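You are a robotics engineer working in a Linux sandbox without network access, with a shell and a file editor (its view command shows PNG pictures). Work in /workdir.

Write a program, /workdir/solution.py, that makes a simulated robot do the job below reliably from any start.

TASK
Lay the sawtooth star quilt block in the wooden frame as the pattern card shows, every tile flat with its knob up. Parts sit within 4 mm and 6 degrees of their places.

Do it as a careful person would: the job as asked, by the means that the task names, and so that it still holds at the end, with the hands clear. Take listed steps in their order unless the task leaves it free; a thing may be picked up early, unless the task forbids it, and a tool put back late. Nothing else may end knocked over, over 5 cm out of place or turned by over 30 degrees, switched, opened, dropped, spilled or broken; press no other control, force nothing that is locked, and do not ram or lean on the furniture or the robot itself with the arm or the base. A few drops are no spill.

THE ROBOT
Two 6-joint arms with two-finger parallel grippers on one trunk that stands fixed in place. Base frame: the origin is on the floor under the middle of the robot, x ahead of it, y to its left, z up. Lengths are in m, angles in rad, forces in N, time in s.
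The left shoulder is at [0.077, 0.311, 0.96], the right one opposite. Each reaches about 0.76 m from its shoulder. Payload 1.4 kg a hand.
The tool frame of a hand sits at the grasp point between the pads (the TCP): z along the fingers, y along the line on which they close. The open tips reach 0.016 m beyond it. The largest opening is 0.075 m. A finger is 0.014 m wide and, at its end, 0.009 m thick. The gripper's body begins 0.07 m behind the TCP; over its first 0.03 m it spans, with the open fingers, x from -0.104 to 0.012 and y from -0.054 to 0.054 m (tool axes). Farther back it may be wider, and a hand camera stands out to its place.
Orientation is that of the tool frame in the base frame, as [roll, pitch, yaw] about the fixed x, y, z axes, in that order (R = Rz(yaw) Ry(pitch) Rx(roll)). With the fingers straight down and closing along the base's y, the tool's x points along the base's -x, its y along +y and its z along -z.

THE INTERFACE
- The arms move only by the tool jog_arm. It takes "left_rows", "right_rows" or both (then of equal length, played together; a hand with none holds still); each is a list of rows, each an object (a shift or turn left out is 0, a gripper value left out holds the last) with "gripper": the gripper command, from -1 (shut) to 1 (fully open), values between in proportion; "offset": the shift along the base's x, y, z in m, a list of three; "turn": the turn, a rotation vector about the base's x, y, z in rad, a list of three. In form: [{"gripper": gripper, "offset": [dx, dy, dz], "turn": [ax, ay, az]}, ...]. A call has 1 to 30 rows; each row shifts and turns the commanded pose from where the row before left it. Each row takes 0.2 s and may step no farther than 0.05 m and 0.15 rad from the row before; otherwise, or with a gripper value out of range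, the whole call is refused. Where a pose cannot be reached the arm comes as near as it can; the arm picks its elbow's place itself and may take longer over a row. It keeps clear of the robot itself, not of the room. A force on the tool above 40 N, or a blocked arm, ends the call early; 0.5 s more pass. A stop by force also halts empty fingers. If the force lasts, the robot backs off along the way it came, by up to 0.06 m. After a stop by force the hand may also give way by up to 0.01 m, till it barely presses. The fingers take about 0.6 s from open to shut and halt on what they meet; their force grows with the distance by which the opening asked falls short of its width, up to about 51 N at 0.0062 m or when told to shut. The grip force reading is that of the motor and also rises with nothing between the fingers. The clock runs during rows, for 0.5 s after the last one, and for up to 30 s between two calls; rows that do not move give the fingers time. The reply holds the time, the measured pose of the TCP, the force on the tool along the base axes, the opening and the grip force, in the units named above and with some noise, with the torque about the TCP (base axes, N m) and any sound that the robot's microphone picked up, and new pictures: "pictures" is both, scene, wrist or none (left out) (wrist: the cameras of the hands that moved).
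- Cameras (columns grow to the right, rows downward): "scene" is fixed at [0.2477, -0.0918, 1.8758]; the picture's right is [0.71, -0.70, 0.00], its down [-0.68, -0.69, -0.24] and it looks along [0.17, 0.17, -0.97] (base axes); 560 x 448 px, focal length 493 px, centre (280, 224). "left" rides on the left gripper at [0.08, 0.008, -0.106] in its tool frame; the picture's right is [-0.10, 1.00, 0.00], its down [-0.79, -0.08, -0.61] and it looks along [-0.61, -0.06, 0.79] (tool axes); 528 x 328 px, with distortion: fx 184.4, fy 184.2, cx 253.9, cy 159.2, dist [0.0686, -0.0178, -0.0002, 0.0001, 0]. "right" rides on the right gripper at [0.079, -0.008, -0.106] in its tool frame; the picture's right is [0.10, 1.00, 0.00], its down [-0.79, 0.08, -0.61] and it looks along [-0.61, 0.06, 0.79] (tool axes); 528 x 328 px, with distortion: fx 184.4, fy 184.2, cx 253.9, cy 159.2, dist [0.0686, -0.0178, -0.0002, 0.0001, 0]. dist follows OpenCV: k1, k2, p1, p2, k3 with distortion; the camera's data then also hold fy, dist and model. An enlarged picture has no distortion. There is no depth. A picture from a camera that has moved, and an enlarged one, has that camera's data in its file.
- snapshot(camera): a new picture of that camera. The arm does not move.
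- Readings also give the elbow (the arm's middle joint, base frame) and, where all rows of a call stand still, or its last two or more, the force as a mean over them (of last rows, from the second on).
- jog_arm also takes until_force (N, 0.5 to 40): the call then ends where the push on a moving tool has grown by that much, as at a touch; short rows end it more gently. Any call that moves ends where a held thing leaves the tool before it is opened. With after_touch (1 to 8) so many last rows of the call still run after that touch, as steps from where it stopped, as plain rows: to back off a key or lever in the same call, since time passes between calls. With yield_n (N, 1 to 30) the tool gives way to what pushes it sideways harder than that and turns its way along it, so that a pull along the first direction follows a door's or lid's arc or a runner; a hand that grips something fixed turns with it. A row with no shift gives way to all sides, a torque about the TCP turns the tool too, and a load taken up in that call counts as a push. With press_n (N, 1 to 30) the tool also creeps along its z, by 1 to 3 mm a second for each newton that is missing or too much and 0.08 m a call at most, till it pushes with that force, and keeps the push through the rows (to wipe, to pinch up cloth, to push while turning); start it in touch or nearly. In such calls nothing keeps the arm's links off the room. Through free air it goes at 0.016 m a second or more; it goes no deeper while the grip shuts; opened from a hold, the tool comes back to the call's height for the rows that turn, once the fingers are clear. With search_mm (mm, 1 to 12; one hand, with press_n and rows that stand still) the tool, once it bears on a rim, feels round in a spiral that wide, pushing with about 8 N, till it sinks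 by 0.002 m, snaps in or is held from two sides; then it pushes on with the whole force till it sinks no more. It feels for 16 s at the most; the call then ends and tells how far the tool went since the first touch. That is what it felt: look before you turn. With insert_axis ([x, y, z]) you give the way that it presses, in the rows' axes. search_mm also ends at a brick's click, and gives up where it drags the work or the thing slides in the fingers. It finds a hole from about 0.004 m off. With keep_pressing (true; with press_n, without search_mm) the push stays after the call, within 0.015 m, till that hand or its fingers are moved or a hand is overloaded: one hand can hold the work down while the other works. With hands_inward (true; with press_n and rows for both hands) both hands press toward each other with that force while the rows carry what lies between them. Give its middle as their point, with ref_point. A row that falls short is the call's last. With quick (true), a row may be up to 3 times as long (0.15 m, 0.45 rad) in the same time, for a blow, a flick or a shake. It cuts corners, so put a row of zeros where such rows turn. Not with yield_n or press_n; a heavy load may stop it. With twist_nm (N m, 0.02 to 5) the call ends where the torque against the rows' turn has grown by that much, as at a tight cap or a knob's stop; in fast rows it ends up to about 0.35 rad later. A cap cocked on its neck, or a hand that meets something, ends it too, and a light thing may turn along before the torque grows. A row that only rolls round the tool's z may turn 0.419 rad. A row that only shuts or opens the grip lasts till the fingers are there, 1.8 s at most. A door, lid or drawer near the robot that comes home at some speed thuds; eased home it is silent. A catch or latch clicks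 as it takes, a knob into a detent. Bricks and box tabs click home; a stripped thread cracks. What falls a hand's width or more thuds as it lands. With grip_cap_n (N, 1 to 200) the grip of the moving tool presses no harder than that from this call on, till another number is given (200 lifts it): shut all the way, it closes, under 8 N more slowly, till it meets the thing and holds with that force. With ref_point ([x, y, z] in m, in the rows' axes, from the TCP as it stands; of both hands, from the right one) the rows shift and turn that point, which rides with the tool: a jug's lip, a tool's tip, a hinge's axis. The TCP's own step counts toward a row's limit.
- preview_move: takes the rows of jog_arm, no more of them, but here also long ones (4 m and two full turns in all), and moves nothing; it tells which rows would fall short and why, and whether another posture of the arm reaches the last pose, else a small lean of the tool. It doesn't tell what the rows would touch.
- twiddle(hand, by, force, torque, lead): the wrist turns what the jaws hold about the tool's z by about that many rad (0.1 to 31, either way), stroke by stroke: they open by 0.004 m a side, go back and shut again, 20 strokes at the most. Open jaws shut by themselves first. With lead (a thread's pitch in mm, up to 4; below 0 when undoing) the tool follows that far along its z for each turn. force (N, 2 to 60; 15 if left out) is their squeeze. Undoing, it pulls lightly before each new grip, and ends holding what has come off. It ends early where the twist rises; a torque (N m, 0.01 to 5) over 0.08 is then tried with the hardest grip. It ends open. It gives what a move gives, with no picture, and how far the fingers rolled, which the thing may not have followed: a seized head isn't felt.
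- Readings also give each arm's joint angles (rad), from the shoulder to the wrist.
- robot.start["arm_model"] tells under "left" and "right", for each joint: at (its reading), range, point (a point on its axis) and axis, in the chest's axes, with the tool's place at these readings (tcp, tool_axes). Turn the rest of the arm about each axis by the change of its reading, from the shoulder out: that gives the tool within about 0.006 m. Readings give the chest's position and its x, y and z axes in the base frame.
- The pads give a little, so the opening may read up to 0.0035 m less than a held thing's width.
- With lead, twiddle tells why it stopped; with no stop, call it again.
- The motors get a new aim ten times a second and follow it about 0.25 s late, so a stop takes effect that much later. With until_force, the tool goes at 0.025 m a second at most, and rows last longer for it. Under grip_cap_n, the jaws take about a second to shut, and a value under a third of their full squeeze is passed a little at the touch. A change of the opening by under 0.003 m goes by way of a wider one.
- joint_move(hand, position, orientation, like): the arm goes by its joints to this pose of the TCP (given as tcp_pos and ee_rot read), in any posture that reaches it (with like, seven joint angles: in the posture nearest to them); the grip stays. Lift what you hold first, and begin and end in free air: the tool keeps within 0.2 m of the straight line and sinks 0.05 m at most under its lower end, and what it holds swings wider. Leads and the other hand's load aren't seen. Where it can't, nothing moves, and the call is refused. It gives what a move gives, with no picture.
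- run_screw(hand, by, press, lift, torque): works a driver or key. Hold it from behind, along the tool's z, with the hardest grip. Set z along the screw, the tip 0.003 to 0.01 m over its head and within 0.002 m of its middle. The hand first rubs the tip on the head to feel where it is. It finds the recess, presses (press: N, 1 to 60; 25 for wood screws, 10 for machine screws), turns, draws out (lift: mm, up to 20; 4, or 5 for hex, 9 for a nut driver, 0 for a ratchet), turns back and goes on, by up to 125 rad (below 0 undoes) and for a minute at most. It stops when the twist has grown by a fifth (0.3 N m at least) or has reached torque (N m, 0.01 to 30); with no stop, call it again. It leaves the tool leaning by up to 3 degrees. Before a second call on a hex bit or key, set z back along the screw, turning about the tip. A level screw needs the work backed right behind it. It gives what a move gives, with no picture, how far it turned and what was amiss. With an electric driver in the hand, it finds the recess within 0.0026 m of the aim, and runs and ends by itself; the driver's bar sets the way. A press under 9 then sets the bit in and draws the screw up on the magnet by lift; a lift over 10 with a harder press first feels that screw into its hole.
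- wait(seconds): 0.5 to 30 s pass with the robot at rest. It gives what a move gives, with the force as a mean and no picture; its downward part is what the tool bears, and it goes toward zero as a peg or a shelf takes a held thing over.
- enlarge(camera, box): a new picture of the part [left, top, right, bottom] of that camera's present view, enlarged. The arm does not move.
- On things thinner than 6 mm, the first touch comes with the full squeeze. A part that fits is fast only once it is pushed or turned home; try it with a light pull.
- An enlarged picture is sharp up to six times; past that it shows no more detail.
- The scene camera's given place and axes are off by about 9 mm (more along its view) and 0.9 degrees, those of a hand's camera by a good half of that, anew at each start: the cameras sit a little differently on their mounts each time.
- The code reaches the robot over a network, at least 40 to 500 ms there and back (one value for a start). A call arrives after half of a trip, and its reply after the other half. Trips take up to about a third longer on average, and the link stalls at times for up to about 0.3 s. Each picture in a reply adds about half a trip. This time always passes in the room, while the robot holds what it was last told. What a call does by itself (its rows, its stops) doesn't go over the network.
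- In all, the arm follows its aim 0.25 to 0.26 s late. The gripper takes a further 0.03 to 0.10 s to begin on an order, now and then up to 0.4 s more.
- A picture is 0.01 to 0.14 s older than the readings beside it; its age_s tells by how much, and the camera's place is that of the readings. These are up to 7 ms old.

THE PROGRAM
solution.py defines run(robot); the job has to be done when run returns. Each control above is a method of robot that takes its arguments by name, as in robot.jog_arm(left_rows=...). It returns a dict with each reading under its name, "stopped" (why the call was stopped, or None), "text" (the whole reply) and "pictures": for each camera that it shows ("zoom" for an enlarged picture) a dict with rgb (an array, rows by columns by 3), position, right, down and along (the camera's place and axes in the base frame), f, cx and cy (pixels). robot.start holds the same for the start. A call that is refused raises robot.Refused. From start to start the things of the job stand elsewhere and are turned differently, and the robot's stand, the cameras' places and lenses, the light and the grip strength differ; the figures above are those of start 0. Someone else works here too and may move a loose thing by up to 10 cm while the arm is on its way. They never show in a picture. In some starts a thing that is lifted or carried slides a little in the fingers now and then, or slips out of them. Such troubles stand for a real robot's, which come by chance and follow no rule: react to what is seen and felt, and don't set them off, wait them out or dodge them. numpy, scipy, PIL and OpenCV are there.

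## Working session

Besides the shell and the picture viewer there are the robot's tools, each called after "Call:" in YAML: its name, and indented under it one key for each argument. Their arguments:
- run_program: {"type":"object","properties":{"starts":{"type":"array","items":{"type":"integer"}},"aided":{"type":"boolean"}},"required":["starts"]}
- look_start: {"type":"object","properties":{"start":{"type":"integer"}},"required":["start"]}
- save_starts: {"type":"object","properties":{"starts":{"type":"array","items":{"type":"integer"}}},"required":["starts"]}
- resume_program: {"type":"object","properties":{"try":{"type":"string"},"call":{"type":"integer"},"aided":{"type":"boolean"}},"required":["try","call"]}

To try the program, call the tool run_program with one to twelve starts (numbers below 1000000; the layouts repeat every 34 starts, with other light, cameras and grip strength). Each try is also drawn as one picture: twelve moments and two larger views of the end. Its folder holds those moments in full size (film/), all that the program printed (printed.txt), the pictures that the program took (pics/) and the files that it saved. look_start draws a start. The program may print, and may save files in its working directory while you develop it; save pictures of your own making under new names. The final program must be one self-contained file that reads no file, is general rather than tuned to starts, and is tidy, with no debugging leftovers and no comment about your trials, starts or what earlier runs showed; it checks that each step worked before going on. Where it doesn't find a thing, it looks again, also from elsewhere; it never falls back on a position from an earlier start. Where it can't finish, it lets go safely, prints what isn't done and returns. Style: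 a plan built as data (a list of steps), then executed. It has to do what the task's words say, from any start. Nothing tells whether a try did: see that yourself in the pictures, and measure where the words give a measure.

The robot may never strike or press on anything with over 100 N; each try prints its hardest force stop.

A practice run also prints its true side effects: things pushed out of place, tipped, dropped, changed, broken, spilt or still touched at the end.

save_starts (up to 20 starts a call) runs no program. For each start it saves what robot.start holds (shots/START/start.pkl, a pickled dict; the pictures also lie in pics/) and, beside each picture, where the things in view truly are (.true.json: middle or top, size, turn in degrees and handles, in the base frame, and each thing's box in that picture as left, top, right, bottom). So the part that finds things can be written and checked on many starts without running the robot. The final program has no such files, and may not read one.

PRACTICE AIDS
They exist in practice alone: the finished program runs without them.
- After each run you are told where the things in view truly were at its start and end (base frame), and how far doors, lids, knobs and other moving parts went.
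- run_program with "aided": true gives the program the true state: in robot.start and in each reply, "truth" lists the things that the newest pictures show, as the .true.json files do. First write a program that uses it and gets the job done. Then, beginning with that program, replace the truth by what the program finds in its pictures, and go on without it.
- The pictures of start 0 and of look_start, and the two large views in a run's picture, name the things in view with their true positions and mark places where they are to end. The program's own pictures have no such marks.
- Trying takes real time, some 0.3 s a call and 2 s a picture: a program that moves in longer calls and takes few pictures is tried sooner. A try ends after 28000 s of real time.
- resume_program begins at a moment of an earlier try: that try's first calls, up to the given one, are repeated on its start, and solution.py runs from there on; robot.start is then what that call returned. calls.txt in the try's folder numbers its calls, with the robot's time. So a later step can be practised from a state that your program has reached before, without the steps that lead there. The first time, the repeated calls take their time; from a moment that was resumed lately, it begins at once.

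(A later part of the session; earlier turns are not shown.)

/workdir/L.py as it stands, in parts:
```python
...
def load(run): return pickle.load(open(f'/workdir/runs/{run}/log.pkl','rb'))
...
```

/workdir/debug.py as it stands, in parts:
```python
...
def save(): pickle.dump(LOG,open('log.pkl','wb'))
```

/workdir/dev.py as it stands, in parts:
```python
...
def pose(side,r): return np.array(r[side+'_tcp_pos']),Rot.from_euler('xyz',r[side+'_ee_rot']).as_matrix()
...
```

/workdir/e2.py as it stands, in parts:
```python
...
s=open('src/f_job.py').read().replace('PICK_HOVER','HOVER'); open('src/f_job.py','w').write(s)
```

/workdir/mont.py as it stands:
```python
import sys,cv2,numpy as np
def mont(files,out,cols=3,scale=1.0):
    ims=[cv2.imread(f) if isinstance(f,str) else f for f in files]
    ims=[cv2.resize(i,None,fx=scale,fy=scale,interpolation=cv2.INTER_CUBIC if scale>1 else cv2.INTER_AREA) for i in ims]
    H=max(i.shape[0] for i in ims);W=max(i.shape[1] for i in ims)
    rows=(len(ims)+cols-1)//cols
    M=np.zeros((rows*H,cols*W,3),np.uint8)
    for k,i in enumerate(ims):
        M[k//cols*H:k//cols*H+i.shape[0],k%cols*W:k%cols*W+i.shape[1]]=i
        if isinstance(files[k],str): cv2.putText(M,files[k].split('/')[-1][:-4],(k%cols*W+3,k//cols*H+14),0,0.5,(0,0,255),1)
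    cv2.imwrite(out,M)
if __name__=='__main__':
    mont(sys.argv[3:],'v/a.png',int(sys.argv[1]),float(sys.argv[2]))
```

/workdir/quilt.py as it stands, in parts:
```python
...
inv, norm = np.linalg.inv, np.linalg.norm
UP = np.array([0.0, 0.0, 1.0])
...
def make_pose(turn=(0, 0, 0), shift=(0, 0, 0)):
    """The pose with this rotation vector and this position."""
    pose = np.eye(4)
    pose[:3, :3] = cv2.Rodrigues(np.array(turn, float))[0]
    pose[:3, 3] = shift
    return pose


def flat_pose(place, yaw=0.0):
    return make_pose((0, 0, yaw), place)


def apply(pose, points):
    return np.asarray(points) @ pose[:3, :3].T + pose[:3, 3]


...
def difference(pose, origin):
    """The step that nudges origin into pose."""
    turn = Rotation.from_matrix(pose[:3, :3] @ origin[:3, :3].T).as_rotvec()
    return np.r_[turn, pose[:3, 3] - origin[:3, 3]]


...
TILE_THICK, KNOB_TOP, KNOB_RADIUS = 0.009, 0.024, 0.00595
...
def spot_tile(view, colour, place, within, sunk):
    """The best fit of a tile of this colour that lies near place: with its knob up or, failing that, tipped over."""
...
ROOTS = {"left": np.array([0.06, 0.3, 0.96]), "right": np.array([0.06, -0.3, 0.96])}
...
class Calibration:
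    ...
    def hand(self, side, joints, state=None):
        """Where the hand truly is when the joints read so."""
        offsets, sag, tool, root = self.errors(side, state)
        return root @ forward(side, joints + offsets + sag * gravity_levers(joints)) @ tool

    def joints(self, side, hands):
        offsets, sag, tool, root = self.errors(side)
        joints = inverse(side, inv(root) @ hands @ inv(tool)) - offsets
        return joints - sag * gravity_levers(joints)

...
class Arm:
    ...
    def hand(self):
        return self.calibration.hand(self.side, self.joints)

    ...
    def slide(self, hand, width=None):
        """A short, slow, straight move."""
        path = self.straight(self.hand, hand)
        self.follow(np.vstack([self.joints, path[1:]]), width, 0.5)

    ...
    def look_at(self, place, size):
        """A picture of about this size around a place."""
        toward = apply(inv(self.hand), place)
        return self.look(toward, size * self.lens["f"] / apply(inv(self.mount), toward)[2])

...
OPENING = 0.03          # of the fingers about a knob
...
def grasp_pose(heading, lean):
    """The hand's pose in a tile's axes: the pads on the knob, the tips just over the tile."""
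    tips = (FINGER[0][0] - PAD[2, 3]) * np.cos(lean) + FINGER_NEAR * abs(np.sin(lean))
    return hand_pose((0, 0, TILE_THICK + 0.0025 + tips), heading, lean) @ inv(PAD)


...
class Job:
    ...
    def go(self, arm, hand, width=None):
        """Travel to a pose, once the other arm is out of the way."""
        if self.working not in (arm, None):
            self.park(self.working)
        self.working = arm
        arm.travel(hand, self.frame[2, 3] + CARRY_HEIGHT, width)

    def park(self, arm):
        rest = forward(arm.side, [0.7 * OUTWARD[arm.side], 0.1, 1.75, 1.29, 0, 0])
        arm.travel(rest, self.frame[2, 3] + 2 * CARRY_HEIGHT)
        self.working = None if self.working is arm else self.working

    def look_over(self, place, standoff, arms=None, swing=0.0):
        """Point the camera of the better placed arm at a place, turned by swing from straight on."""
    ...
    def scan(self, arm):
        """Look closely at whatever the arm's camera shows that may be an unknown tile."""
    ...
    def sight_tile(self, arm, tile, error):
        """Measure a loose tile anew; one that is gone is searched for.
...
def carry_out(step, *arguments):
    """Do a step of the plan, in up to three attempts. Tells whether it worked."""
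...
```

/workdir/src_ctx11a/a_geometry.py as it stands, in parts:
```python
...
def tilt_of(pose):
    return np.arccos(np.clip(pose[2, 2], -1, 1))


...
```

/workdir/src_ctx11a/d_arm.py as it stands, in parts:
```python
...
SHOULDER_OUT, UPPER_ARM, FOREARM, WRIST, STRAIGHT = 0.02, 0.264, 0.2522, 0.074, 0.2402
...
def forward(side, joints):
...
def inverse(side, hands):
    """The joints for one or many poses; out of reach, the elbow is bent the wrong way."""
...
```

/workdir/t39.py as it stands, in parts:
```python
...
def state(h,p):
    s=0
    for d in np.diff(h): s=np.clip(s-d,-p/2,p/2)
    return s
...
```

```bash
cd /workdir && cat > t79.py <<'E'
from L import *
import re,sys,glob
for run in sorted(glob.glob('runs/02[2-7]_*')+glob.glob('runs/019_*')):
    try: log=load(run[5:])
    except Exception: continue
    prev=None
    for l in open(run+'/dbg.txt'):
        m=re.match(r'\s*([\d.]+) v(\d+) tile (\w+) ([-\d.]+) (\d+) \[(.*?)\]',l)
        if not m: continue
        d=log['views'][int(m[2])]
        if d['q'][2]<0.8:
            j=np.array(m[6].split(),float)
            print(run[5:],m[2],d['side'][0],m[3],'sup',m[4],'q',d['q'][1:4],'lean %.0f'%np.degrees(np.pi-tilt_of(d['hand'])),'w %.0f'%(1000*d['width']),'jump',j[3:].round(0))
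E
OMP_NUM_THREADS=1 python3 t79.py | grep -v 027_start53 | cut -c1-130 | head -70
```

```text
019_start23 54 l yellow sup 0.717 q [1.51 0.24 0.58] lean 45 w 30 jump [ 6.  2. -1.]
019_start23 298 l yellow sup 0.712 q [1.3  0.68 0.33] lean 47 w 30 jump [-2.  3. -3.]
019_start23 299 l yellow sup 0.669 q [1.35 0.67 0.27] lean 48 w 30 jump [ 0. -3. -0.]
019_start23 300 l yellow sup 0.702 q [1.35 0.67 0.26] lean 48 w 30 jump [-1.  6. -0.]
019_start23 301 l yellow sup 0.721 q [1.35 0.65 0.25] lean 50 w 30 jump [ 5. 11. -3.]
019_start23 302 l yellow sup 0.698 q [1.38 0.66 0.23] lean 49 w 30 jump [19.  8.  9.]
019_start23 303 r yellow sup 0.745 q [1.36 0.57 0.38] lean 46 w 30 jump [8. 0. 2.]
019_start23 304 r yellow sup 0.746 q [1.41 0.49 0.39] lean 46 w 30 jump [ 4.  2. -0.]
019_start23 306 l yellow sup 0.767 q [1.41 0.72 0.08] lean 52 w 0 jump [ 1. -3. -1.]
019_start23 307 l yellow sup 0.806 q [1.42 0.72 0.08] lean 52 w 0 jump [2. 3. 1.]
019_start23 313 l yellow sup 0.792 q [1.32 0.78 0.13] lean 51 w 0 jump [-0.  1. -3.]
019_start23 314 l yellow sup 0.801 q [1.39 0.77 0.07] lean 51 w 0 jump [ 0. -0.  1.]
019_start23 315 l yellow sup 0.797 q [1.4  0.76 0.06] lean 51 w 0 jump [1. 0. 1.]
019_start23 334 l yellow sup 0.723 q [1.32 0.62 0.35] lean 48 w 30 jump [-2. -4. -5.]
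019_start23 335 l yellow sup 0.689 q [1.38 0.61 0.3 ] lean 48 w 30 jump [-1.  3.  1.]
019_start23 336 l yellow sup 0.680 q [1.38 0.63 0.27] lean 48 w 30 jump [-1.  0.  1.]
019_start23 337 l yellow sup 0.644 q [1.38 0.63 0.28] lean 48 w 30 jump [0. 0. 0.]
019_start23 365 r yellow sup 0.863 q [1.37 0.72 0.21] lean 45 w 0 jump [ 4. -1.  3.]
019_start23 366 r yellow sup 0.805 q [1.38 0.72 0.18] lean 47 w 0 jump [ 1.  0. -0.]
019_start23 367 r yellow sup 0.760 q [1.39 0.71 0.16] lean 47 w 0 jump [3. 1. 6.]
019_start23 368 r yellow sup 0.794 q [1.39 0.71 0.18] lean 46 w 0 jump [-1. -0. -3.]
019_start23 370 r yellow sup 0.814 q [1.23 0.77 0.27] lean 47 w 30 jump [ 0.  4. -4.]
019_start23 371 r yellow sup 0.686 q [1.33 0.66 0.3 ] lean 45 w 30 jump [ 3. -3.  0.]
019_start23 372 r yellow sup 0.721 q [1.34 0.67 0.25] lean 47 w 30 jump [2. 5. 2.]
019_start23 373 r yellow sup 0.712 q [1.35 0.66 0.25] lean 47 w 30 jump [-1.  5. -0.]
019_start23 374 r yellow sup 0.633 q [1.33 0.71 0.21] lean 47 w 30 jump [-8. -5. -0.]
019_start31 29 r red sup 0.836 q [1.28 0.78 0.28] lean 44 w 0 jump [2. 1. 0.]
019_start31 33 r red sup 0.743 q [1.34 0.79 0.18] lean 45 w 0 jump [ 2. -5.  0.]
019_start31 35 r red sup 0.631 q [1.38 0.52 0.42] lean 46 w 30 jump [ 1.  2. -3.]
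019_start31 36 r red sup 0.727 q [1.33 0.74 0.24] lean 47 w 0 jump [-2. -3. -0.]
019_start31 37 r red sup 0.683 q [1.37 0.76 0.18] lean 47 w 0 jump [-0.  1. -0.]
019_start31 43 r red sup 0.632 q [1.29 0.61 0.43] lean 44 w 30 jump [-1.  2. -3.]
019_start31 44 r red sup 0.548 q [1.33 0.66 0.35] lean 44 w 30 jump [-1. -1.  0.]
019_start31 45 r red sup 0.556 q [1.34 0.67 0.32] lean 44 w 30 jump [ 3. -2.  1.]
019_start31 46 r red sup 0.532 q [1.34 0.67 0.31] lean 45 w 30 jump [-0.  6. -0.]
019_start31 47 r red sup 0.519 q [1.32 0.72 0.26] lean 46 w 30 jump [ 4. -6. -0.]
019_start31 50 r red sup 0.787 q [1.35 0.72 0.21] lean 48 w 0 jump [ 1. -2. -0.]
019_start31 51 r red sup 0.790 q [1.41 0.67 0.19] lean 48 w 0 jump [ 1. -1.  0.]
019_start31 52 r red sup 0.723 q [1.43 0.65 0.18] lean 49 w 0 jump [ 2. -0.  2.]
019_start31 54 r red sup 0.747 q [1.32 0.77 0.16] lean 50 w 0 jump [-1. -2. -3.]
019_start31 55 r red sup 0.699 q [1.38 0.74 0.14] lean 49 w 0 jump [-0. -0.  0.]
019_start31 56 r red sup 0.674 q [1.39 0.74 0.13] lean 49 w 0 jump [2. 0. 1.]
019_start31 58 r red sup 0.510 q [1.4  0.63 0.24] lean 49 w 0 jump [-3. -8.  3.]
019_start31 59 r red sup 0.448 q [1.41 0.76 0.05] lean 52 w 0 jump [0. 1. 1.]
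019_start31 61 r green sup 0.307 q [1.32 0.73 0.3 ] lean 45 w 0 jump [  2. -48.  -1.]
019_start31 64 r yellow sup 0.676 q [1.35 0.67 0.32] lean 45 w 0 jump [ 4. -5.  0.]
019_start31 65 r yellow sup 0.679 q [1.45 0.55 0.31] lean 46 w 0 jump [ 0. -1.  1.]
019_start31 66 r yellow sup 0.731 q [1.52 0.44 0.39] lean 44 w 0 jump [7. 2. 3.]
019_start31 67 r yellow sup 0.740 q [1.54 0.38 0.39] lean 46 w 0 jump [ 3. -1.  2.]
019_start31 69 r green sup 0.779 q [1.32 0.71 0.29] lean 45 w 0 jump [ 4. 27. -1.]
019_start31 70 r green sup 0.653 q [1.35 0.65 0.34] lean 44 w 0 jump [-0. -6. -0.]
019_start31 71 r green sup 0.599 q [1.39 0.68 0.25] lean 45 w 0 jump [1. 2. 0.]
019_start31 72 r green sup 0.659 q [1.4  0.65 0.25] lean 46 w 0 jump [ 2. -2.  1.]
019_start31 73 r green sup 0.734 q [1.43 0.6  0.28] lean 46 w 0 jump [1. 5. 0.]
019_start31 74 r green sup 0.702 q [1.43 0.55 0.29] lean 48 w 0 jump [ 1. -0. -1.]
019_start31 75 r green sup 0.721 q [1.48 0.53 0.15] lean 57 w 0 jump [-0.  0. -1.]
019_start31 76 r green sup 0.637 q [1.55 0.51 0.12] lean 57 w 0 jump [ 0. -1.  0.]
019_start31 77 r green sup 0.637 q [1.57 0.48 0.11] lean 58 w 0 jump [2. 1. 2.]
019_start31 79 r yellow sup 0.703 q [1.33 0.7  0.2 ] lean 50 w 75 jump [-18.  18.  17.]
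019_start31 80 r yellow sup 0.801 q [1.48 0.57 0.09] lean 57 w 0 jump [0. 0. 2.]
019_start31 81 r yellow sup 0.747 q [1.56 0.49 0.06] lean 58 w 0 jump [ 1.  3. -1.]
019_start31 82 r yellow sup 0.790 q [ 1.53  0.55 -0.  ] lean 60 w 0 jump [-2. -3. -1.]
019_start31 83 r yellow sup 0.756 q [ 1.49  0.61 -0.06] lean 62 w 0 jump [1. 6. 2.]
019_start31 84 r yellow sup 0.755 q [1.48 0.55 0.1 ] lean 57 w 0 jump [ 2. -2. -1.]
019_start31 85 r yellow sup 0.770 q [1.6  0.41 0.12] lean 57 w 0 jump [ 2. -2. -1.]
019_start31 86 r yellow sup 0.774 q [1.61 0.38 0.11] lean 59 w 0 jump [11. 13. 19.]
019_start31 87 r yellow sup 0.779 q [1.6  0.36 0.13] lean 59 w 0 jump [ -4.   7. -17.]
019_start31 88 r yellow sup 0.759 q [1.41 0.64 0.02] lean 60 w 0 jump [-3. -3.  4.]
019_start31 89 r yellow sup 0.827 q [ 1.38  0.75 -0.01] lean 57 w 0 jump [-4.  4. -4.]
019_start31 90 r yellow sup 0.787 q [ 1.43  0.76 -0.09] lean 57 w 0 jump [ 0.  1. -1.]
```

```bash
cd /workdir && cat > e9.txt <<'E'

def run(robot):
    job = Job(robot)
    left = job.arms[0]
    for step in [*[(job.park, arm) for arm in job.arms], (job.calibrate, left), (job.read_card,)]:
        carry_out(*step)
    dbg("state", job.calibration.state[:24] * 1000)
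    arm = job.look_over((0.66, 0.05, 0.745), 0.2, [left])
    job.scan(arm)
    tile = min((t for t in job.tiles if t.colour == "red"), key=lambda t: norm(t.pose[:2, 3] - [0.735, 0.046]))
    def show(tag):
        r = job.link.readings
        view = left.look_at(apply(tile.pose, UP * TILE_THICK), 0.2)
        fit = spot_tile(view, "red", tile.pose[:3, 3], 0.05, False)
        dbg(tag, "q", left.joints[1:4], "read", np.array(r["left_joint angles"])[[1, 3, 4]], "F", np.array(r["left_ft_force"]), "tcp", 1000 * left.hand[:3, 3], "sup %.2f" % fit.support, 1000 * difference(fit.pose, tile.pose))
    x, y, _ = tile.pose[:3, 3] - ROOTS["left"]
    heading = np.arctan2(y, x)
    out = np.array([np.cos(heading), np.sin(heading), 0])
    base = flat_pose(tile.pose[:3, 3]) @ grasp_pose(heading, np.radians(47))
    job.go(left, make_pose(shift=UP * 0.04 - out * 0.06) @ base, OPENING)
    job.sight_tile(left, tile, 0.015)
    base = flat_pose(tile.pose[:3, 3]) @ grasp_pose(heading, np.radians(47))
    try:
        for back in (0.06, 0.04, 0.03, 0.02, 0.01, 0.0, 0.03, 0.06):
            left.slide(make_pose(shift=UP * 0.04 - out * back) @ base); show("air %.0f" % (1000 * back))
        for back in (0.05, 0.04, 0.03, 0.02, 0.06):
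            left.slide(make_pose(shift=UP * 0.012 - out * back) @ base); show("low %.0f" % (1000 * back))
    finally:
        save()
    job.park(left)
E
cat quilt.py e9.txt > solution.py
```

```text
(no output)
```

Call:
run_program:
  starts: [53]

```text
start 53: the program ran to its end; ended at 84 s after 60 calls; force stops 0; side effects: none; picture: runs/028_start53/film.png
truly, at the start (base frame, m): quilt block frame middle [0.47, -0.09, 0.755], turned -90.0 degrees; square tile middle [0.669, 0.155, 0.757], turned -69.0 degrees; square tile middle [0.525, -0.36, 0.76], turned -102.0 degrees; square tile middle [0.659, -0.051, 0.758], turned -170.0 degrees; square tile middle [0.625, -0.219, 0.76], turned 160.0 degrees; large triangle tile middle [0.425, 0.191, 0.76], turned -151.0 degrees; large triangle tile middle [0.363, -0.453, 0.752], turned 179.0 degrees; large triangle tile middle [0.558, 0.083, 0.76], turned 19.0 degrees; large triangle tile middle [0.635, -0.34, 0.76], turned -57.0 degrees; small triangle tile middle [0.391, 0.278, 0.751], turned 143.0 degrees; small triangle tile middle [0.469, -0.28, 0.76], turned -115.0 degrees; small triangle tile middle [0.293, 0.237, 0.752], turned -143.0 degrees; small triangle tile middle [0.658, -0.123, 0.757], turned -105.0 degrees; small triangle tile middle [0.305, 0.073, 0.739], turned -114.0 degrees; small triangle tile middle [0.647, 0.303, 0.752], turned -158.0 degrees; small triangle tile middle [0.459, -0.459, 0.756], turned -39.0 degrees
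truly, at the end (base frame, m): quilt block frame middle [0.47, -0.09, 0.755], turned -90.0 degrees; square tile middle [0.669, 0.155, 0.757], turned -69.0 degrees; square tile middle [0.525, -0.36, 0.76], turned -102.0 degrees; square tile middle [0.659, -0.051, 0.758], turned -170.0 degrees; square tile middle [0.625, -0.219, 0.76], turned 160.0 degrees; large triangle tile middle [0.425, 0.191, 0.76], turned -151.0 degrees; large triangle tile middle [0.363, -0.453, 0.752], turned 179.0 degrees; large triangle tile middle [0.558, 0.083, 0.76], turned 19.0 degrees; large triangle tile middle [0.635, -0.34, 0.76], turned -57.0 degrees; small triangle tile middle [0.391, 0.278, 0.751], turned 143.0 degrees; small triangle tile middle [0.469, -0.28, 0.76], turned -115.0 degrees; small triangle tile middle [0.293, 0.237, 0.752], turned -143.0 degrees; small triangle tile middle [0.658, -0.123, 0.757], turned -105.0 degrees; small triangle tile middle [0.305, 0.073, 0.739], turned -114.0 degrees; small triangle tile middle [0.647, 0.303, 0.752], turned -158.0 degrees; small triangle tile middle [0.459, -0.459, 0.756], turned -39.0 degrees
```

```bash
cd /workdir && grep -v " frame " runs/028_start53/dbg.txt | cut -c1-230
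```

```text
  13.6 v0 fingers left 0.824 [1.91 2.19 7.23]
  31.3 v6 card [ 0.85 -0.04  0.88] [-0.87  0.05  0.49] [0.42 0.12 1.07] ['g', 'g', 'g', 'g', 'r', 'r', 'r', 'r', 'y', 'y', 'y', 'y', 'b', 'b', 'b', 'b']
  31.3 v6 state [ -0.31   1.33  -0.41  95.56   2.41 -32.84   0.     5.81  -1.74  26.08   0.     0.     3.23   1.23  -0.14   0.24  -0.07  -0.09  11.91   0.44  -1.34  -0.     0.01   0.05]
  35.0 v8 spot green 0.742 151 [665.84 -52.52 747.03] 14.621 9.293
  35.0 v8 spot green 0.825 151 [ 635.33 -221.89  747.09] 0.256 -19.426
  35.0 v8 spot red 0.727 148 [736.03  42.08 741.15] 0.655 175.585
  35.0 v8 spot yellow 0.695 148 [ 674.4  -116.79  744.33] 16.100 165.601
  35.0 v8 spot blue 0.844 123 [567.8   78.51 749.57] 0.516 19.254
  35.0 v9 spot green 0.814 153 [676.15 153.48 746.72] 9.722 21.768
  35.0 v10 spot yellow 0.703 111 [ 491.   -275.86  747.69] 1.026 156.296
  41.1 v11 tile red 0.624 95 [-30.48   0.66  -4.98  -3.56  -1.02   0.15]
  43.6 v12 air 60 q [1.04 1.14 0.05] read [1.03 1.14 0.05] F [ 3.6 -1.5 -1.9] tcp [669.17  66.52 802.11] sup 0.70 [ 27.18 -15.29   7.02   3.25   0.47   1.71]
  46.1 v13 air 40 q [1.12 0.95 0.14] read [1.12 0.94 0.14] F [-4.5  1.4  0.8] tcp [690.19  56.83 811.68] sup 0.65 [25.93 -7.88  3.36  1.76 -1.59 -2.16]
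  48.7 v14 air 30 q [1.18 0.81 0.21] read [1.18 0.82 0.2 ] F [-4.2  2.1  0.9] tcp [699.83  53.64 812.15] sup 0.61 [36.79 21.54 30.38  1.55 -0.14 -1.8 ]
  51.2 v15 air 20 q [1.26 0.68 0.27] read [1.25 0.68 0.27] F [-4.6  2.8  1.7] tcp [708.06  49.75 810.27] sup 0.63 [27.15 -0.96  1.72  5.28 -3.2  -4.81]
  53.8 v16 air 10 q [1.36 0.49 0.37] read [1.36 0.5  0.36] F [-14.6   6.    7.9] tcp [714.26  49.   801.43] sup 0.20 [ 339.94   39.3  2723.83   -1.66  -17.99   55.53]
  56.9 v17 air 0 q [1.37 0.61 0.35] read [1.36 0.61 0.35] F [ 4.4 -2.4  1.6] tcp [689.1   56.85 753.86] sup 0.70 [21.74 -9.33 -8.63 10.09 -3.02 -5.66]
  59.7 v18 air 30 q [1.13 0.86 0.14] read [1.13 0.87 0.14] F [ 4.3 -2.   0.1] tcp [707.13  49.65 836.59] sup 0.65 [25.64 -7.95 10.46  4.89 -0.09  0.97]
  62.6 v19 air 60 q [ 0.98  1.18 -0.01] read [ 0.98  1.19 -0.01] F [ 4.  -2.4 -0.6] tcp [674.99  61.65 827.27] sup 0.70 [25.5  13.39 23.14  1.53  1.39  2.66]
  65.5 v20 low 50 q [ 1.05  1.14 -0.04] read [ 1.05  1.13 -0.04] F [-4.   1.5  0.8] tcp [683.3   58.14 807.76] sup 0.66 [31.3  14.98 26.3  -0.89  1.52 -1.68]
  68.1 v21 low 40 q [ 1.1   1.05 -0.02] read [ 1.1   1.04 -0.01] F [-4.6  1.5  0.7] tcp [695.04  53.61 809.77] sup 0.62 [ 25.72 -10.04   6.77   1.18   0.65  -3.06]
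  70.8 v22 low 30 q [1.14 0.95 0.03] read [1.15 0.95 0.03] F [-3.8  1.5  1.2] tcp [704.42  50.23 810.93] sup 0.62 [-1.14  6.44  4.91  0.02  0.85 -1.55]
  73.5 v23 low 20 q [1.21 0.82 0.1 ] read [1.21 0.82 0.1 ] F [-5.3  1.6 -0.1] tcp [713.62  46.28 810.48] sup 0.62 [28.04 -7.98 11.09  3.65 -0.83 -2.37]
  76.5 v24 low 60 q [ 1.03  1.21 -0.08] read [ 1.03  1.21 -0.08] F [ 4.1 -1.2 -0.8] tcp [674.51  62.17 797.52] sup 0.69 [31.19 19.29 27.72  0.25  1.57 -0.01]
```

```bash
cd /workdir && python3 - <<'E'
from L import *
np.set_printoptions(precision=3,suppress=True,linewidth=200)
log=load('028_start53')
for m in log['moves']:
    if 41<m['t']<63: print('%.1f'%m['t'],'goal',m['goal'],'aim',m['aim'],'q',m['q'],(m['stopped'] or '')[:30])
show(log,[14,15,16,17],2,1.0)
E
```

```text
43.6 goal [-0.386  1.024  1.143  0.044  0.011  0.009] aim [-0.396  0.992  1.156  0.023  0.028 -0.007] q [-0.386  1.036  1.136  0.053  0.016  0.002] 
46.1 goal [-0.386  1.124  0.945  0.142  0.01   0.01 ] aim [-0.385  1.15   0.924  0.163 -0.007  0.026] q [-0.386  1.119  0.946  0.137  0.008  0.015] 
48.7 goal [-0.385  1.185  0.823  0.203  0.01   0.01 ] aim [-0.382  1.211  0.802  0.224  0.027 -0.006] q [-0.385  1.183  0.815  0.206  0.013  0.005] 
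51.2 goal [-0.385  1.262  0.669  0.28   0.009  0.01 ] aim [-0.381  1.288  0.648  0.301 -0.008  0.026] q [-0.385  1.256  0.677  0.271  0.007  0.015] 
53.8 goal [-0.384  1.392  0.407  0.412  0.009  0.01 ] aim [-0.379  1.418  0.386  0.433  0.026 -0.006] q [-0.383  1.362  0.49   0.367  0.012  0.004] 
56.9 goal [-0.384  1.505  0.31   0.528  0.009  0.011] aim [-0.386  1.531  0.306  0.549 -0.008  0.027] q [-0.383  1.367  0.611  0.353 -0.01   0.024] 
59.7 goal [-0.385  1.185  0.823  0.203  0.01   0.01 ] aim [-0.39   1.153  0.836  0.182  0.027 -0.006] q [-0.384  1.132  0.861  0.141 -0.001  0.019] 
62.6 goal [-0.386  1.024  1.143  0.044  0.011  0.009] aim [-0.393  0.992  1.156  0.023  0.028 -0.007] q [-0.386  0.981  1.185 -0.014  0.002  0.016] 
```

View /workdir/v/a.png

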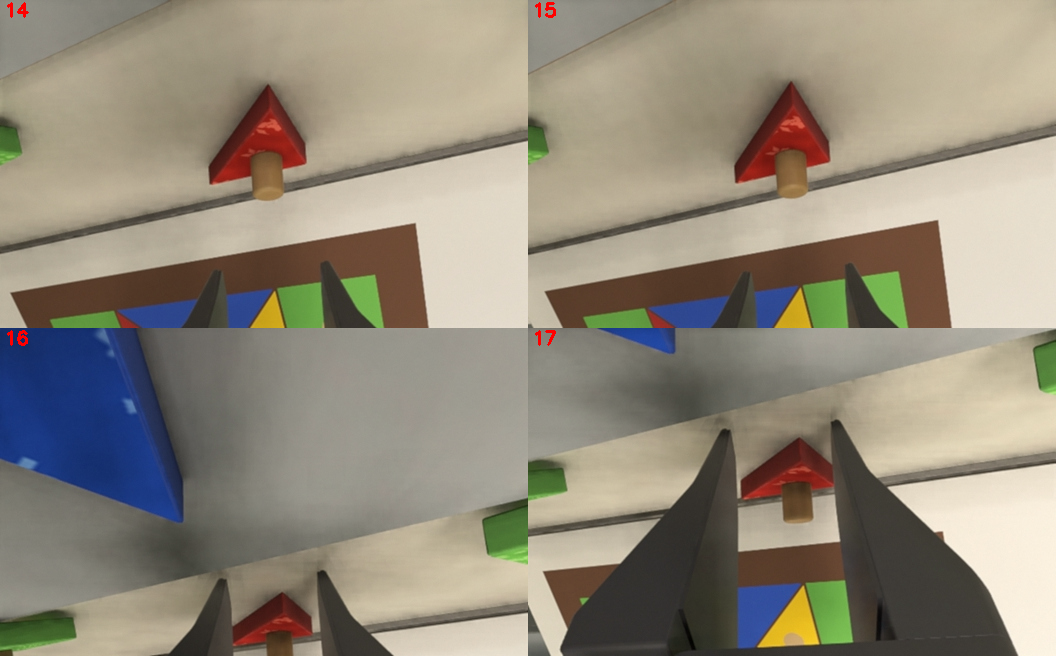

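```bash
cd /workdir && cat > t80.py <<'E'
from L import *
import re,sys,glob
rows=[]
for run in sorted(glob.glob('runs/02[2-8]_*')+glob.glob('runs/019_*')):
    try: log=load(run[5:])
    except Exception: continue
    for l in open(run+'/dbg.txt'):
        m=re.match(r'\s*([\d.]+) v(\d+) tile (\w+) ([-\d.]+) (\d+) \[(.*?)\]',l)
        if not m: continue
        d=log['views'][int(m[2])]
        qt=inverse(d['side'],d['hand'])
        j=np.array(m[6].split(),float)
        rows.append((run[5:],int(m[2]),d['side'][0],float(m[4]),d['q'][2],qt[2],np.degrees(np.pi-tilt_of(d['hand'])),d['width'],j[3:]))
pickle.dump(rows,open('t80.pkl','wb'))
for r in sorted(rows,key=lambda r:r[5])[:60]: print('%s %d %s sup %.2f read %.2f true %.2f lean %.0f w %.3f'%r[:-1],r[-1].round(0))
E
OMP_NUM_THREADS=1 python3 t80.py
```

```text
027_start53 210 l sup 0.00 read 0.43 true 0.05 lean 53 w 0.030 [0. 0. 0.]
027_start53 225 l sup 0.00 read 0.51 true 0.07 lean 53 w 0.030 [0. 0. 0.]
027_start53 186 l sup 0.00 read 0.46 true 0.07 lean 54 w 0.030 [0. 0. 0.]
027_start53 135 l sup 0.75 read 0.58 true 0.09 lean 43 w 0.030 [22.  1. 24.]
027_start53 233 l sup 0.06 read 0.56 true 0.09 lean 51 w 0.030 [-5. -6. 36.]
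027_start53 217 l sup 0.06 read 0.57 true 0.09 lean 50 w 0.030 [20.  8. 41.]
027_start53 191 l sup 0.62 read 0.60 true 0.10 lean 50 w 0.030 [ 23. -12.  30.]
027_start53 179 l sup 0.58 read 0.60 true 0.10 lean 50 w 0.030 [ 28. -12.  36.]
027_start53 134 l sup 0.69 read 0.66 true 0.12 lean 38 w 0.030 [7. 1. 0.]
027_start53 185 l sup 0.61 read 0.63 true 0.12 lean 47 w 0.030 [18. -8. 23.]
027_start53 184 l sup 0.60 read 0.66 true 0.14 lean 43 w 0.030 [ 6. -2. -2.]
027_start53 232 l sup 0.57 read 0.70 true 0.14 lean 48 w 0.030 [ 4. -1. -3.]
019_start23 304 r sup 0.75 read 0.49 true 0.14 lean 46 w 0.030 [ 4.  2. -0.]
027_start53 209 l sup 0.61 read 0.70 true 0.14 lean 48 w 0.030 [ 5. -2. -0.]
027_start53 224 l sup 0.58 read 0.71 true 0.15 lean 47 w 0.030 [ 2. -3. -4.]
027_start53 208 l sup 0.54 read 0.72 true 0.15 lean 46 w 0.030 [ 7. -3.  2.]
019_start23 303 r sup 0.74 read 0.57 true 0.16 lean 46 w 0.030 [8. 0. 2.]
027_start53 133 l sup 0.71 read 0.77 true 0.17 lean 41 w 0.030 [3. 3. 1.]
019_start31 118 r sup 0.75 read 0.32 true 0.18 lean 59 w 0.000 [ 4. -3. -1.]
019_start31 116 r sup 0.73 read 0.33 true 0.18 lean 58 w 0.000 [ 4.  1. -0.]
022_start29 42 l sup 0.74 read 0.71 true 0.18 lean 48 w 0.030 [1. 1. 1.]
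019_start31 87 r sup 0.78 read 0.36 true 0.18 lean 59 w 0.000 [ -4.   7. -17.]
027_start53 190 l sup 0.61 read 0.78 true 0.18 lean 49 w 0.030 [ 3. -2. -2.]
019_start31 110 r sup 0.81 read 0.36 true 0.18 lean 44 w 0.000 [21. -0. 12.]
019_start31 86 r sup 0.77 read 0.38 true 0.18 lean 59 w 0.000 [11. 13. 19.]
019_start31 67 r sup 0.74 read 0.38 true 0.18 lean 46 w 0.000 [ 3. -1.  2.]
019_start31 85 r sup 0.77 read 0.41 true 0.19 lean 57 w 0.000 [ 2. -2. -1.]
022_start31 69 r sup 0.58 read 0.42 true 0.19 lean 44 w 0.030 [ 8. -0.  6.]
022_start29 41 l sup 0.77 read 0.73 true 0.19 lean 48 w 0.030 [ 2. -1. -1.]
019_start31 125 r sup 0.89 read 0.44 true 0.19 lean 59 w 0.000 [ 3. -2.  1.]
019_start31 119 r sup 0.74 read 0.44 true 0.19 lean 58 w 0.000 [-2. -3.  2.]
019_start31 66 r sup 0.73 read 0.44 true 0.20 lean 44 w 0.000 [7. 2. 3.]
027_start53 87 r sup 0.71 read 0.70 true 0.20 lean 38 w 0.030 [2. 0. 0.]
019_start31 133 r sup 0.75 read 0.46 true 0.20 lean 58 w 0.000 [2. 4. 1.]
019_start31 191 r sup 0.77 read 0.34 true 0.20 lean 49 w 0.030 [ -6. -34.  -4.]
019_start31 115 r sup 0.75 read 0.46 true 0.20 lean 59 w 0.000 [1. 2. 3.]
019_start23 371 r sup 0.69 read 0.66 true 0.20 lean 45 w 0.030 [ 3. -3.  0.]
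027_start53 288 r sup 0.65 read 0.73 true 0.20 lean 36 w 0.030 [ 1. -0. -0.]
019_start23 373 r sup 0.71 read 0.66 true 0.20 lean 47 w 0.030 [-1.  5. -0.]
019_start31 117 r sup 0.75 read 0.48 true 0.20 lean 59 w 0.000 [-5. -1.  1.]
027_start53 183 l sup 0.60 read 0.80 true 0.20 lean 41 w 0.030 [ 3.  1. -2.]
019_start31 77 r sup 0.64 read 0.48 true 0.20 lean 58 w 0.000 [2. 1. 2.]
019_start23 372 r sup 0.72 read 0.67 true 0.20 lean 47 w 0.030 [2. 5. 2.]
019_start31 81 r sup 0.75 read 0.49 true 0.20 lean 58 w 0.000 [ 1.  3. -1.]
019_start23 54 l sup 0.72 read 0.24 true 0.21 lean 45 w 0.030 [ 6.  2. -1.]
019_start31 95 r sup 0.77 read 0.49 true 0.21 lean 48 w 0.000 [ 2.  1. -3.]
019_start31 192 r sup 0.83 read 0.42 true 0.21 lean 46 w 0.030 [-3.  3. -1.]
019_start31 76 r sup 0.64 read 0.51 true 0.21 lean 57 w 0.000 [ 0. -1.  0.]
027_start53 287 r sup 0.58 read 0.75 true 0.21 lean 36 w 0.030 [ 1. -3.  0.]
019_start23 367 r sup 0.76 read 0.71 true 0.22 lean 47 w 0.000 [3. 1. 6.]
019_start31 131 r sup 0.56 read 0.54 true 0.22 lean 45 w 0.030 [ 3. -4. -0.]
019_start31 130 r sup 0.57 read 0.54 true 0.22 lean 48 w 0.030 [-2.  3.  3.]
019_start31 75 r sup 0.72 read 0.53 true 0.22 lean 57 w 0.000 [-0.  0. -1.]
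019_start23 368 r sup 0.79 read 0.71 true 0.22 lean 46 w 0.000 [-1. -0. -3.]
019_start31 35 r sup 0.63 read 0.52 true 0.22 lean 46 w 0.030 [ 1.  2. -3.]
019_start31 105 r sup 0.79 read 0.54 true 0.22 lean 60 w 0.000 [ 1.  4. -0.]
019_start23 374 r sup 0.63 read 0.71 true 0.22 lean 47 w 0.030 [-8. -5. -0.]
019_start31 82 r sup 0.79 read 0.55 true 0.22 lean 60 w 0.000 [-2. -3. -1.]
019_start31 84 r sup 0.76 read 0.55 true 0.22 lean 57 w 0.000 [ 2. -2. -1.]
019_start23 366 r sup 0.81 read 0.72 true 0.22 lean 47 w 0.000 [ 1.  0. -0.]
```

```bash
cd /workdir && cat > t81.py <<'E'
from L import *
import re,sys,glob
rows=[];P={}
for run in sorted(glob.glob('runs/02[2-8]_*')+glob.glob('runs/019_*')):
    try: log=load(run[5:])
    except Exception: continue
    for l in open(run+'/dbg.txt'):
        m=re.match(r'\s*([\d.]+) v(\d+) tile (\w+) ([-\d.]+) (\d+) \[(.*?)\]',l)
        if not m: continue
        d=log['views'][int(m[2])]; q=d['q']; s=d['side']
        rd=forward(s,q); h=d['hand'].copy(); h[:3,3]=rd[:3,3]
        qt=inverse(s,h); b=qt[2]-STRAIGHT
        spare=516*(1-np.cos(b/2)) if b>0 else b*129
        pe=difference(d['hand'],rd)[:3]@[-np.sin(q[0]),np.cos(q[0]),0]
        P.setdefault((run[5:],s[0]),[]).append(pe)
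        j=np.array(m[6].split(),float)
        rows.append((run[5:],int(m[2]),s[0],float(m[4]),q[2],spare,pe,np.degrees(np.pi-tilt_of(d['hand'])),d['width'],j[3:]))
for r in sorted(rows,key=lambda r:r[5])[:48]: print('%s %d %s sup %.2f read %.2f spare %.1f pe %.3f lean %.0f w %.3f'%r[:-1],r[-1].round(0))
print(' '.join('%s%s:%.0f'%(k[0][9:],k[1],1000*np.median(v)) for k,v in P.items()))
E
OMP_NUM_THREADS=1 python3 t81.py
```

```text
027_start53 210 l sup 0.00 read 0.43 spare -19.1 pe 0.119 lean 53 w 0.030 [0. 0. 0.]
027_start53 186 l sup 0.00 read 0.46 spare -17.4 pe 0.107 lean 54 w 0.030 [0. 0. 0.]
027_start53 225 l sup 0.00 read 0.51 spare -17.1 pe 0.119 lean 53 w 0.030 [0. 0. 0.]
027_start53 135 l sup 0.75 read 0.58 spare -15.7 pe 0.110 lean 43 w 0.030 [22.  1. 24.]
027_start53 217 l sup 0.06 read 0.57 spare -15.4 pe 0.118 lean 50 w 0.030 [20.  8. 41.]
027_start53 233 l sup 0.06 read 0.56 spare -14.9 pe 0.119 lean 51 w 0.030 [-5. -6. 36.]
027_start53 191 l sup 0.62 read 0.60 spare -13.9 pe 0.121 lean 50 w 0.030 [ 23. -12.  30.]
027_start53 179 l sup 0.58 read 0.60 spare -13.8 pe 0.117 lean 50 w 0.030 [ 28. -12.  36.]
027_start53 185 l sup 0.61 read 0.63 spare -12.1 pe 0.108 lean 47 w 0.030 [18. -8. 23.]
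027_start53 134 l sup 0.69 read 0.66 spare -12.1 pe 0.109 lean 38 w 0.030 [7. 1. 0.]
027_start53 184 l sup 0.60 read 0.66 spare -11.1 pe 0.108 lean 43 w 0.030 [ 6. -2. -2.]
019_start23 304 r sup 0.75 read 0.49 spare -9.2 pe 0.063 lean 46 w 0.030 [ 4.  2. -0.]
027_start53 232 l sup 0.57 read 0.70 spare -8.2 pe 0.119 lean 48 w 0.030 [ 4. -1. -3.]
027_start53 209 l sup 0.61 read 0.70 spare -8.1 pe 0.115 lean 48 w 0.030 [ 5. -2. -0.]
027_start53 224 l sup 0.58 read 0.71 spare -8.0 pe 0.118 lean 47 w 0.030 [ 2. -3. -4.]
027_start53 321 l sup 0.78 read 0.79 spare -7.9 pe 0.112 lean 21 w 0.030 [ 1. -2.  1.]
027_start53 208 l sup 0.54 read 0.72 spare -7.6 pe 0.115 lean 46 w 0.030 [ 7. -3.  2.]
019_start31 191 r sup 0.77 read 0.34 spare -7.3 pe 0.041 lean 49 w 0.030 [ -6. -34.  -4.]
019_start23 303 r sup 0.74 read 0.57 spare -6.7 pe 0.059 lean 46 w 0.030 [8. 0. 2.]
019_start31 192 r sup 0.83 read 0.42 spare -5.8 pe 0.041 lean 46 w 0.030 [-3.  3. -1.]
027_start53 87 r sup 0.71 read 0.70 spare -5.2 pe 0.081 lean 38 w 0.030 [2. 0. 0.]
022_start31 69 r sup 0.58 read 0.42 spare -4.7 pe 0.033 lean 44 w 0.030 [ 8. -0.  6.]
027_start53 133 l sup 0.71 read 0.77 spare -4.7 pe 0.110 lean 41 w 0.030 [3. 3. 1.]
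019_start23 54 l sup 0.72 read 0.24 spare -4.4 pe 0.023 lean 45 w 0.030 [ 6.  2. -1.]
027_start53 288 r sup 0.65 read 0.73 spare -4.3 pe 0.081 lean 36 w 0.030 [ 1. -0. -0.]
022_start29 42 l sup 0.74 read 0.71 spare -4.2 pe 0.098 lean 48 w 0.030 [1. 1. 1.]
019_start31 116 r sup 0.73 read 0.33 spare -4.0 pe 0.032 lean 58 w 0.000 [ 4.  1. -0.]
027_start53 183 l sup 0.60 read 0.80 spare -4.0 pe 0.110 lean 41 w 0.030 [ 3.  1. -2.]
019_start31 118 r sup 0.75 read 0.32 spare -3.9 pe 0.032 lean 59 w 0.000 [ 4. -3. -1.]
019_start31 195 r sup 0.80 read 0.48 spare -3.6 pe 0.042 lean 52 w 0.030 [  1. -14.   2.]
019_start31 110 r sup 0.81 read 0.36 spare -3.5 pe 0.032 lean 44 w 0.000 [21. -0. 12.]
027_start53 190 l sup 0.61 read 0.78 spare -3.3 pe 0.121 lean 49 w 0.030 [ 3. -2. -2.]
022_start29 41 l sup 0.77 read 0.73 spare -3.0 pe 0.098 lean 48 w 0.030 [ 2. -1. -1.]
019_start31 67 r sup 0.74 read 0.38 spare -3.0 pe 0.032 lean 46 w 0.000 [ 3. -1.  2.]
027_start53 287 r sup 0.58 read 0.75 spare -2.7 pe 0.080 lean 36 w 0.030 [ 1. -3.  0.]
019_start31 35 r sup 0.63 read 0.52 spare -2.1 pe 0.033 lean 46 w 0.030 [ 1.  2. -3.]
019_start31 133 r sup 0.75 read 0.46 spare -1.8 pe 0.032 lean 58 w 0.000 [2. 4. 1.]
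027_start35 142 r sup 0.66 read 0.39 spare -1.8 pe 0.013 lean 32 w 0.030 [ 2. -0.  0.]
019_start23 371 r sup 0.69 read 0.66 spare -1.8 pe 0.062 lean 45 w 0.030 [ 3. -3.  0.]
019_start31 119 r sup 0.74 read 0.44 spare -1.7 pe 0.032 lean 58 w 0.000 [-2. -3.  2.]
019_start31 66 r sup 0.73 read 0.44 spare -1.7 pe 0.032 lean 44 w 0.000 [7. 2. 3.]
019_start31 87 r sup 0.78 read 0.36 spare -1.6 pe 0.034 lean 59 w 0.000 [ -4.   7. -17.]
019_start31 193 r sup 0.70 read 0.54 spare -1.5 pe 0.041 lean 49 w 0.030 [ 1. -4.  0.]
019_start31 115 r sup 0.75 read 0.46 spare -1.4 pe 0.032 lean 59 w 0.000 [1. 2. 3.]
019_start31 131 r sup 0.56 read 0.54 spare -1.3 pe 0.039 lean 45 w 0.030 [ 3. -4. -0.]
019_start23 373 r sup 0.71 read 0.66 spare -1.2 pe 0.062 lean 47 w 0.030 [-1.  5. -0.]
022_start18 57 l sup 0.47 read 0.53 spare -1.2 pe 0.034 lean 39 w 0.075 [ 16. -31.   7.]
019_start31 86 r sup 0.77 read 0.38 spare -1.1 pe 0.035 lean 59 w 0.000 [11. 13. 19.]
0r:-14 0l:6 23l:23 23r:60 3r:8 3l:31 31r:32 31l:20 5r:42 5l:-24 7r:70 7l:-80 13r:-3 13l:-57 18l:31 18r:-6 24l:4 24r:14 26r:-7 26l:-117 29l:98 29r:29 31r:33 13r:3 13l:-56 18l:27 24l:3 24r:14 26r:-9 26l:-107 31r:33 60r:-3 60l:-106 10r:44 10l:-11 12r:-61 12l:3 13r:-1 13l:-52 31r:33 31l:25 6r:-6 6l:19 8r:40 8l:84 13r:1 13l:-51 14l:59 14r:-11 17l:26 17r:5 20r:-56 20l:16 24l:4 24r:17 26r:-7 26l:-102 35r:10 35l:-11 36r:43 36l:-7 38r:-5 38l:12 43l:-40 43r:3 45r:-54 45l:-0 53l:110 53r:82 53l:110
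```

```bash
cd /workdir && python3 - <<'E'
from L import *
log=load('027_start53')
for i in (211,212,213,214,215,218,219,226,227,234,235): d=log['views'][i]; print(i,d['side'],d['q'],1000*d['camera'][:3,3],d['picture']['f'])
show(log,[211,212,213,218,219,227],3,0.8)
E
```

```text
211 left [-0.41  0.66  1.35  0.45  0.09 -0.09] [448.65 138.39 944.43] 191.9
212 left [-0.41  0.66  1.35  0.45  0.09 -0.09] [448.65 138.39 944.43] 484.7
213 left [-0.41  0.66  1.35  0.45  0.09 -0.09] [448.65 138.39 944.43] 880.9
214 left [-0.29  0.35  1.45  1.23 -0.01  0.01] [ 319.72  234.82 1082.87] 191.9
215 left [-0.29  0.35  1.45  1.23 -0.01  0.01] [ 319.72  234.82 1082.87] 1054.9
218 left [-0.41  0.57  1.4   0.39  0.09 -0.09] [449.45 137.5  964.59] 191.9
219 left [-0.41  0.57  1.4   0.39  0.09 -0.09] [449.45 137.5  964.59] 469.0
226 left [-0.41  0.6   1.37  0.44  0.1  -0.1 ] [445.63 139.29 960.08] 191.9
227 left [-0.41  0.6   1.37  0.44  0.1  -0.1 ] [445.63 139.29 960.08] 679.0
234 left [-0.42  0.6   1.36  0.43  0.09 -0.1 ] [448.44 135.36 963.3 ] 191.9
235 left [-0.42  0.6   1.36  0.43  0.09 -0.1 ] [448.44 135.36 963.3 ] 435.0
```

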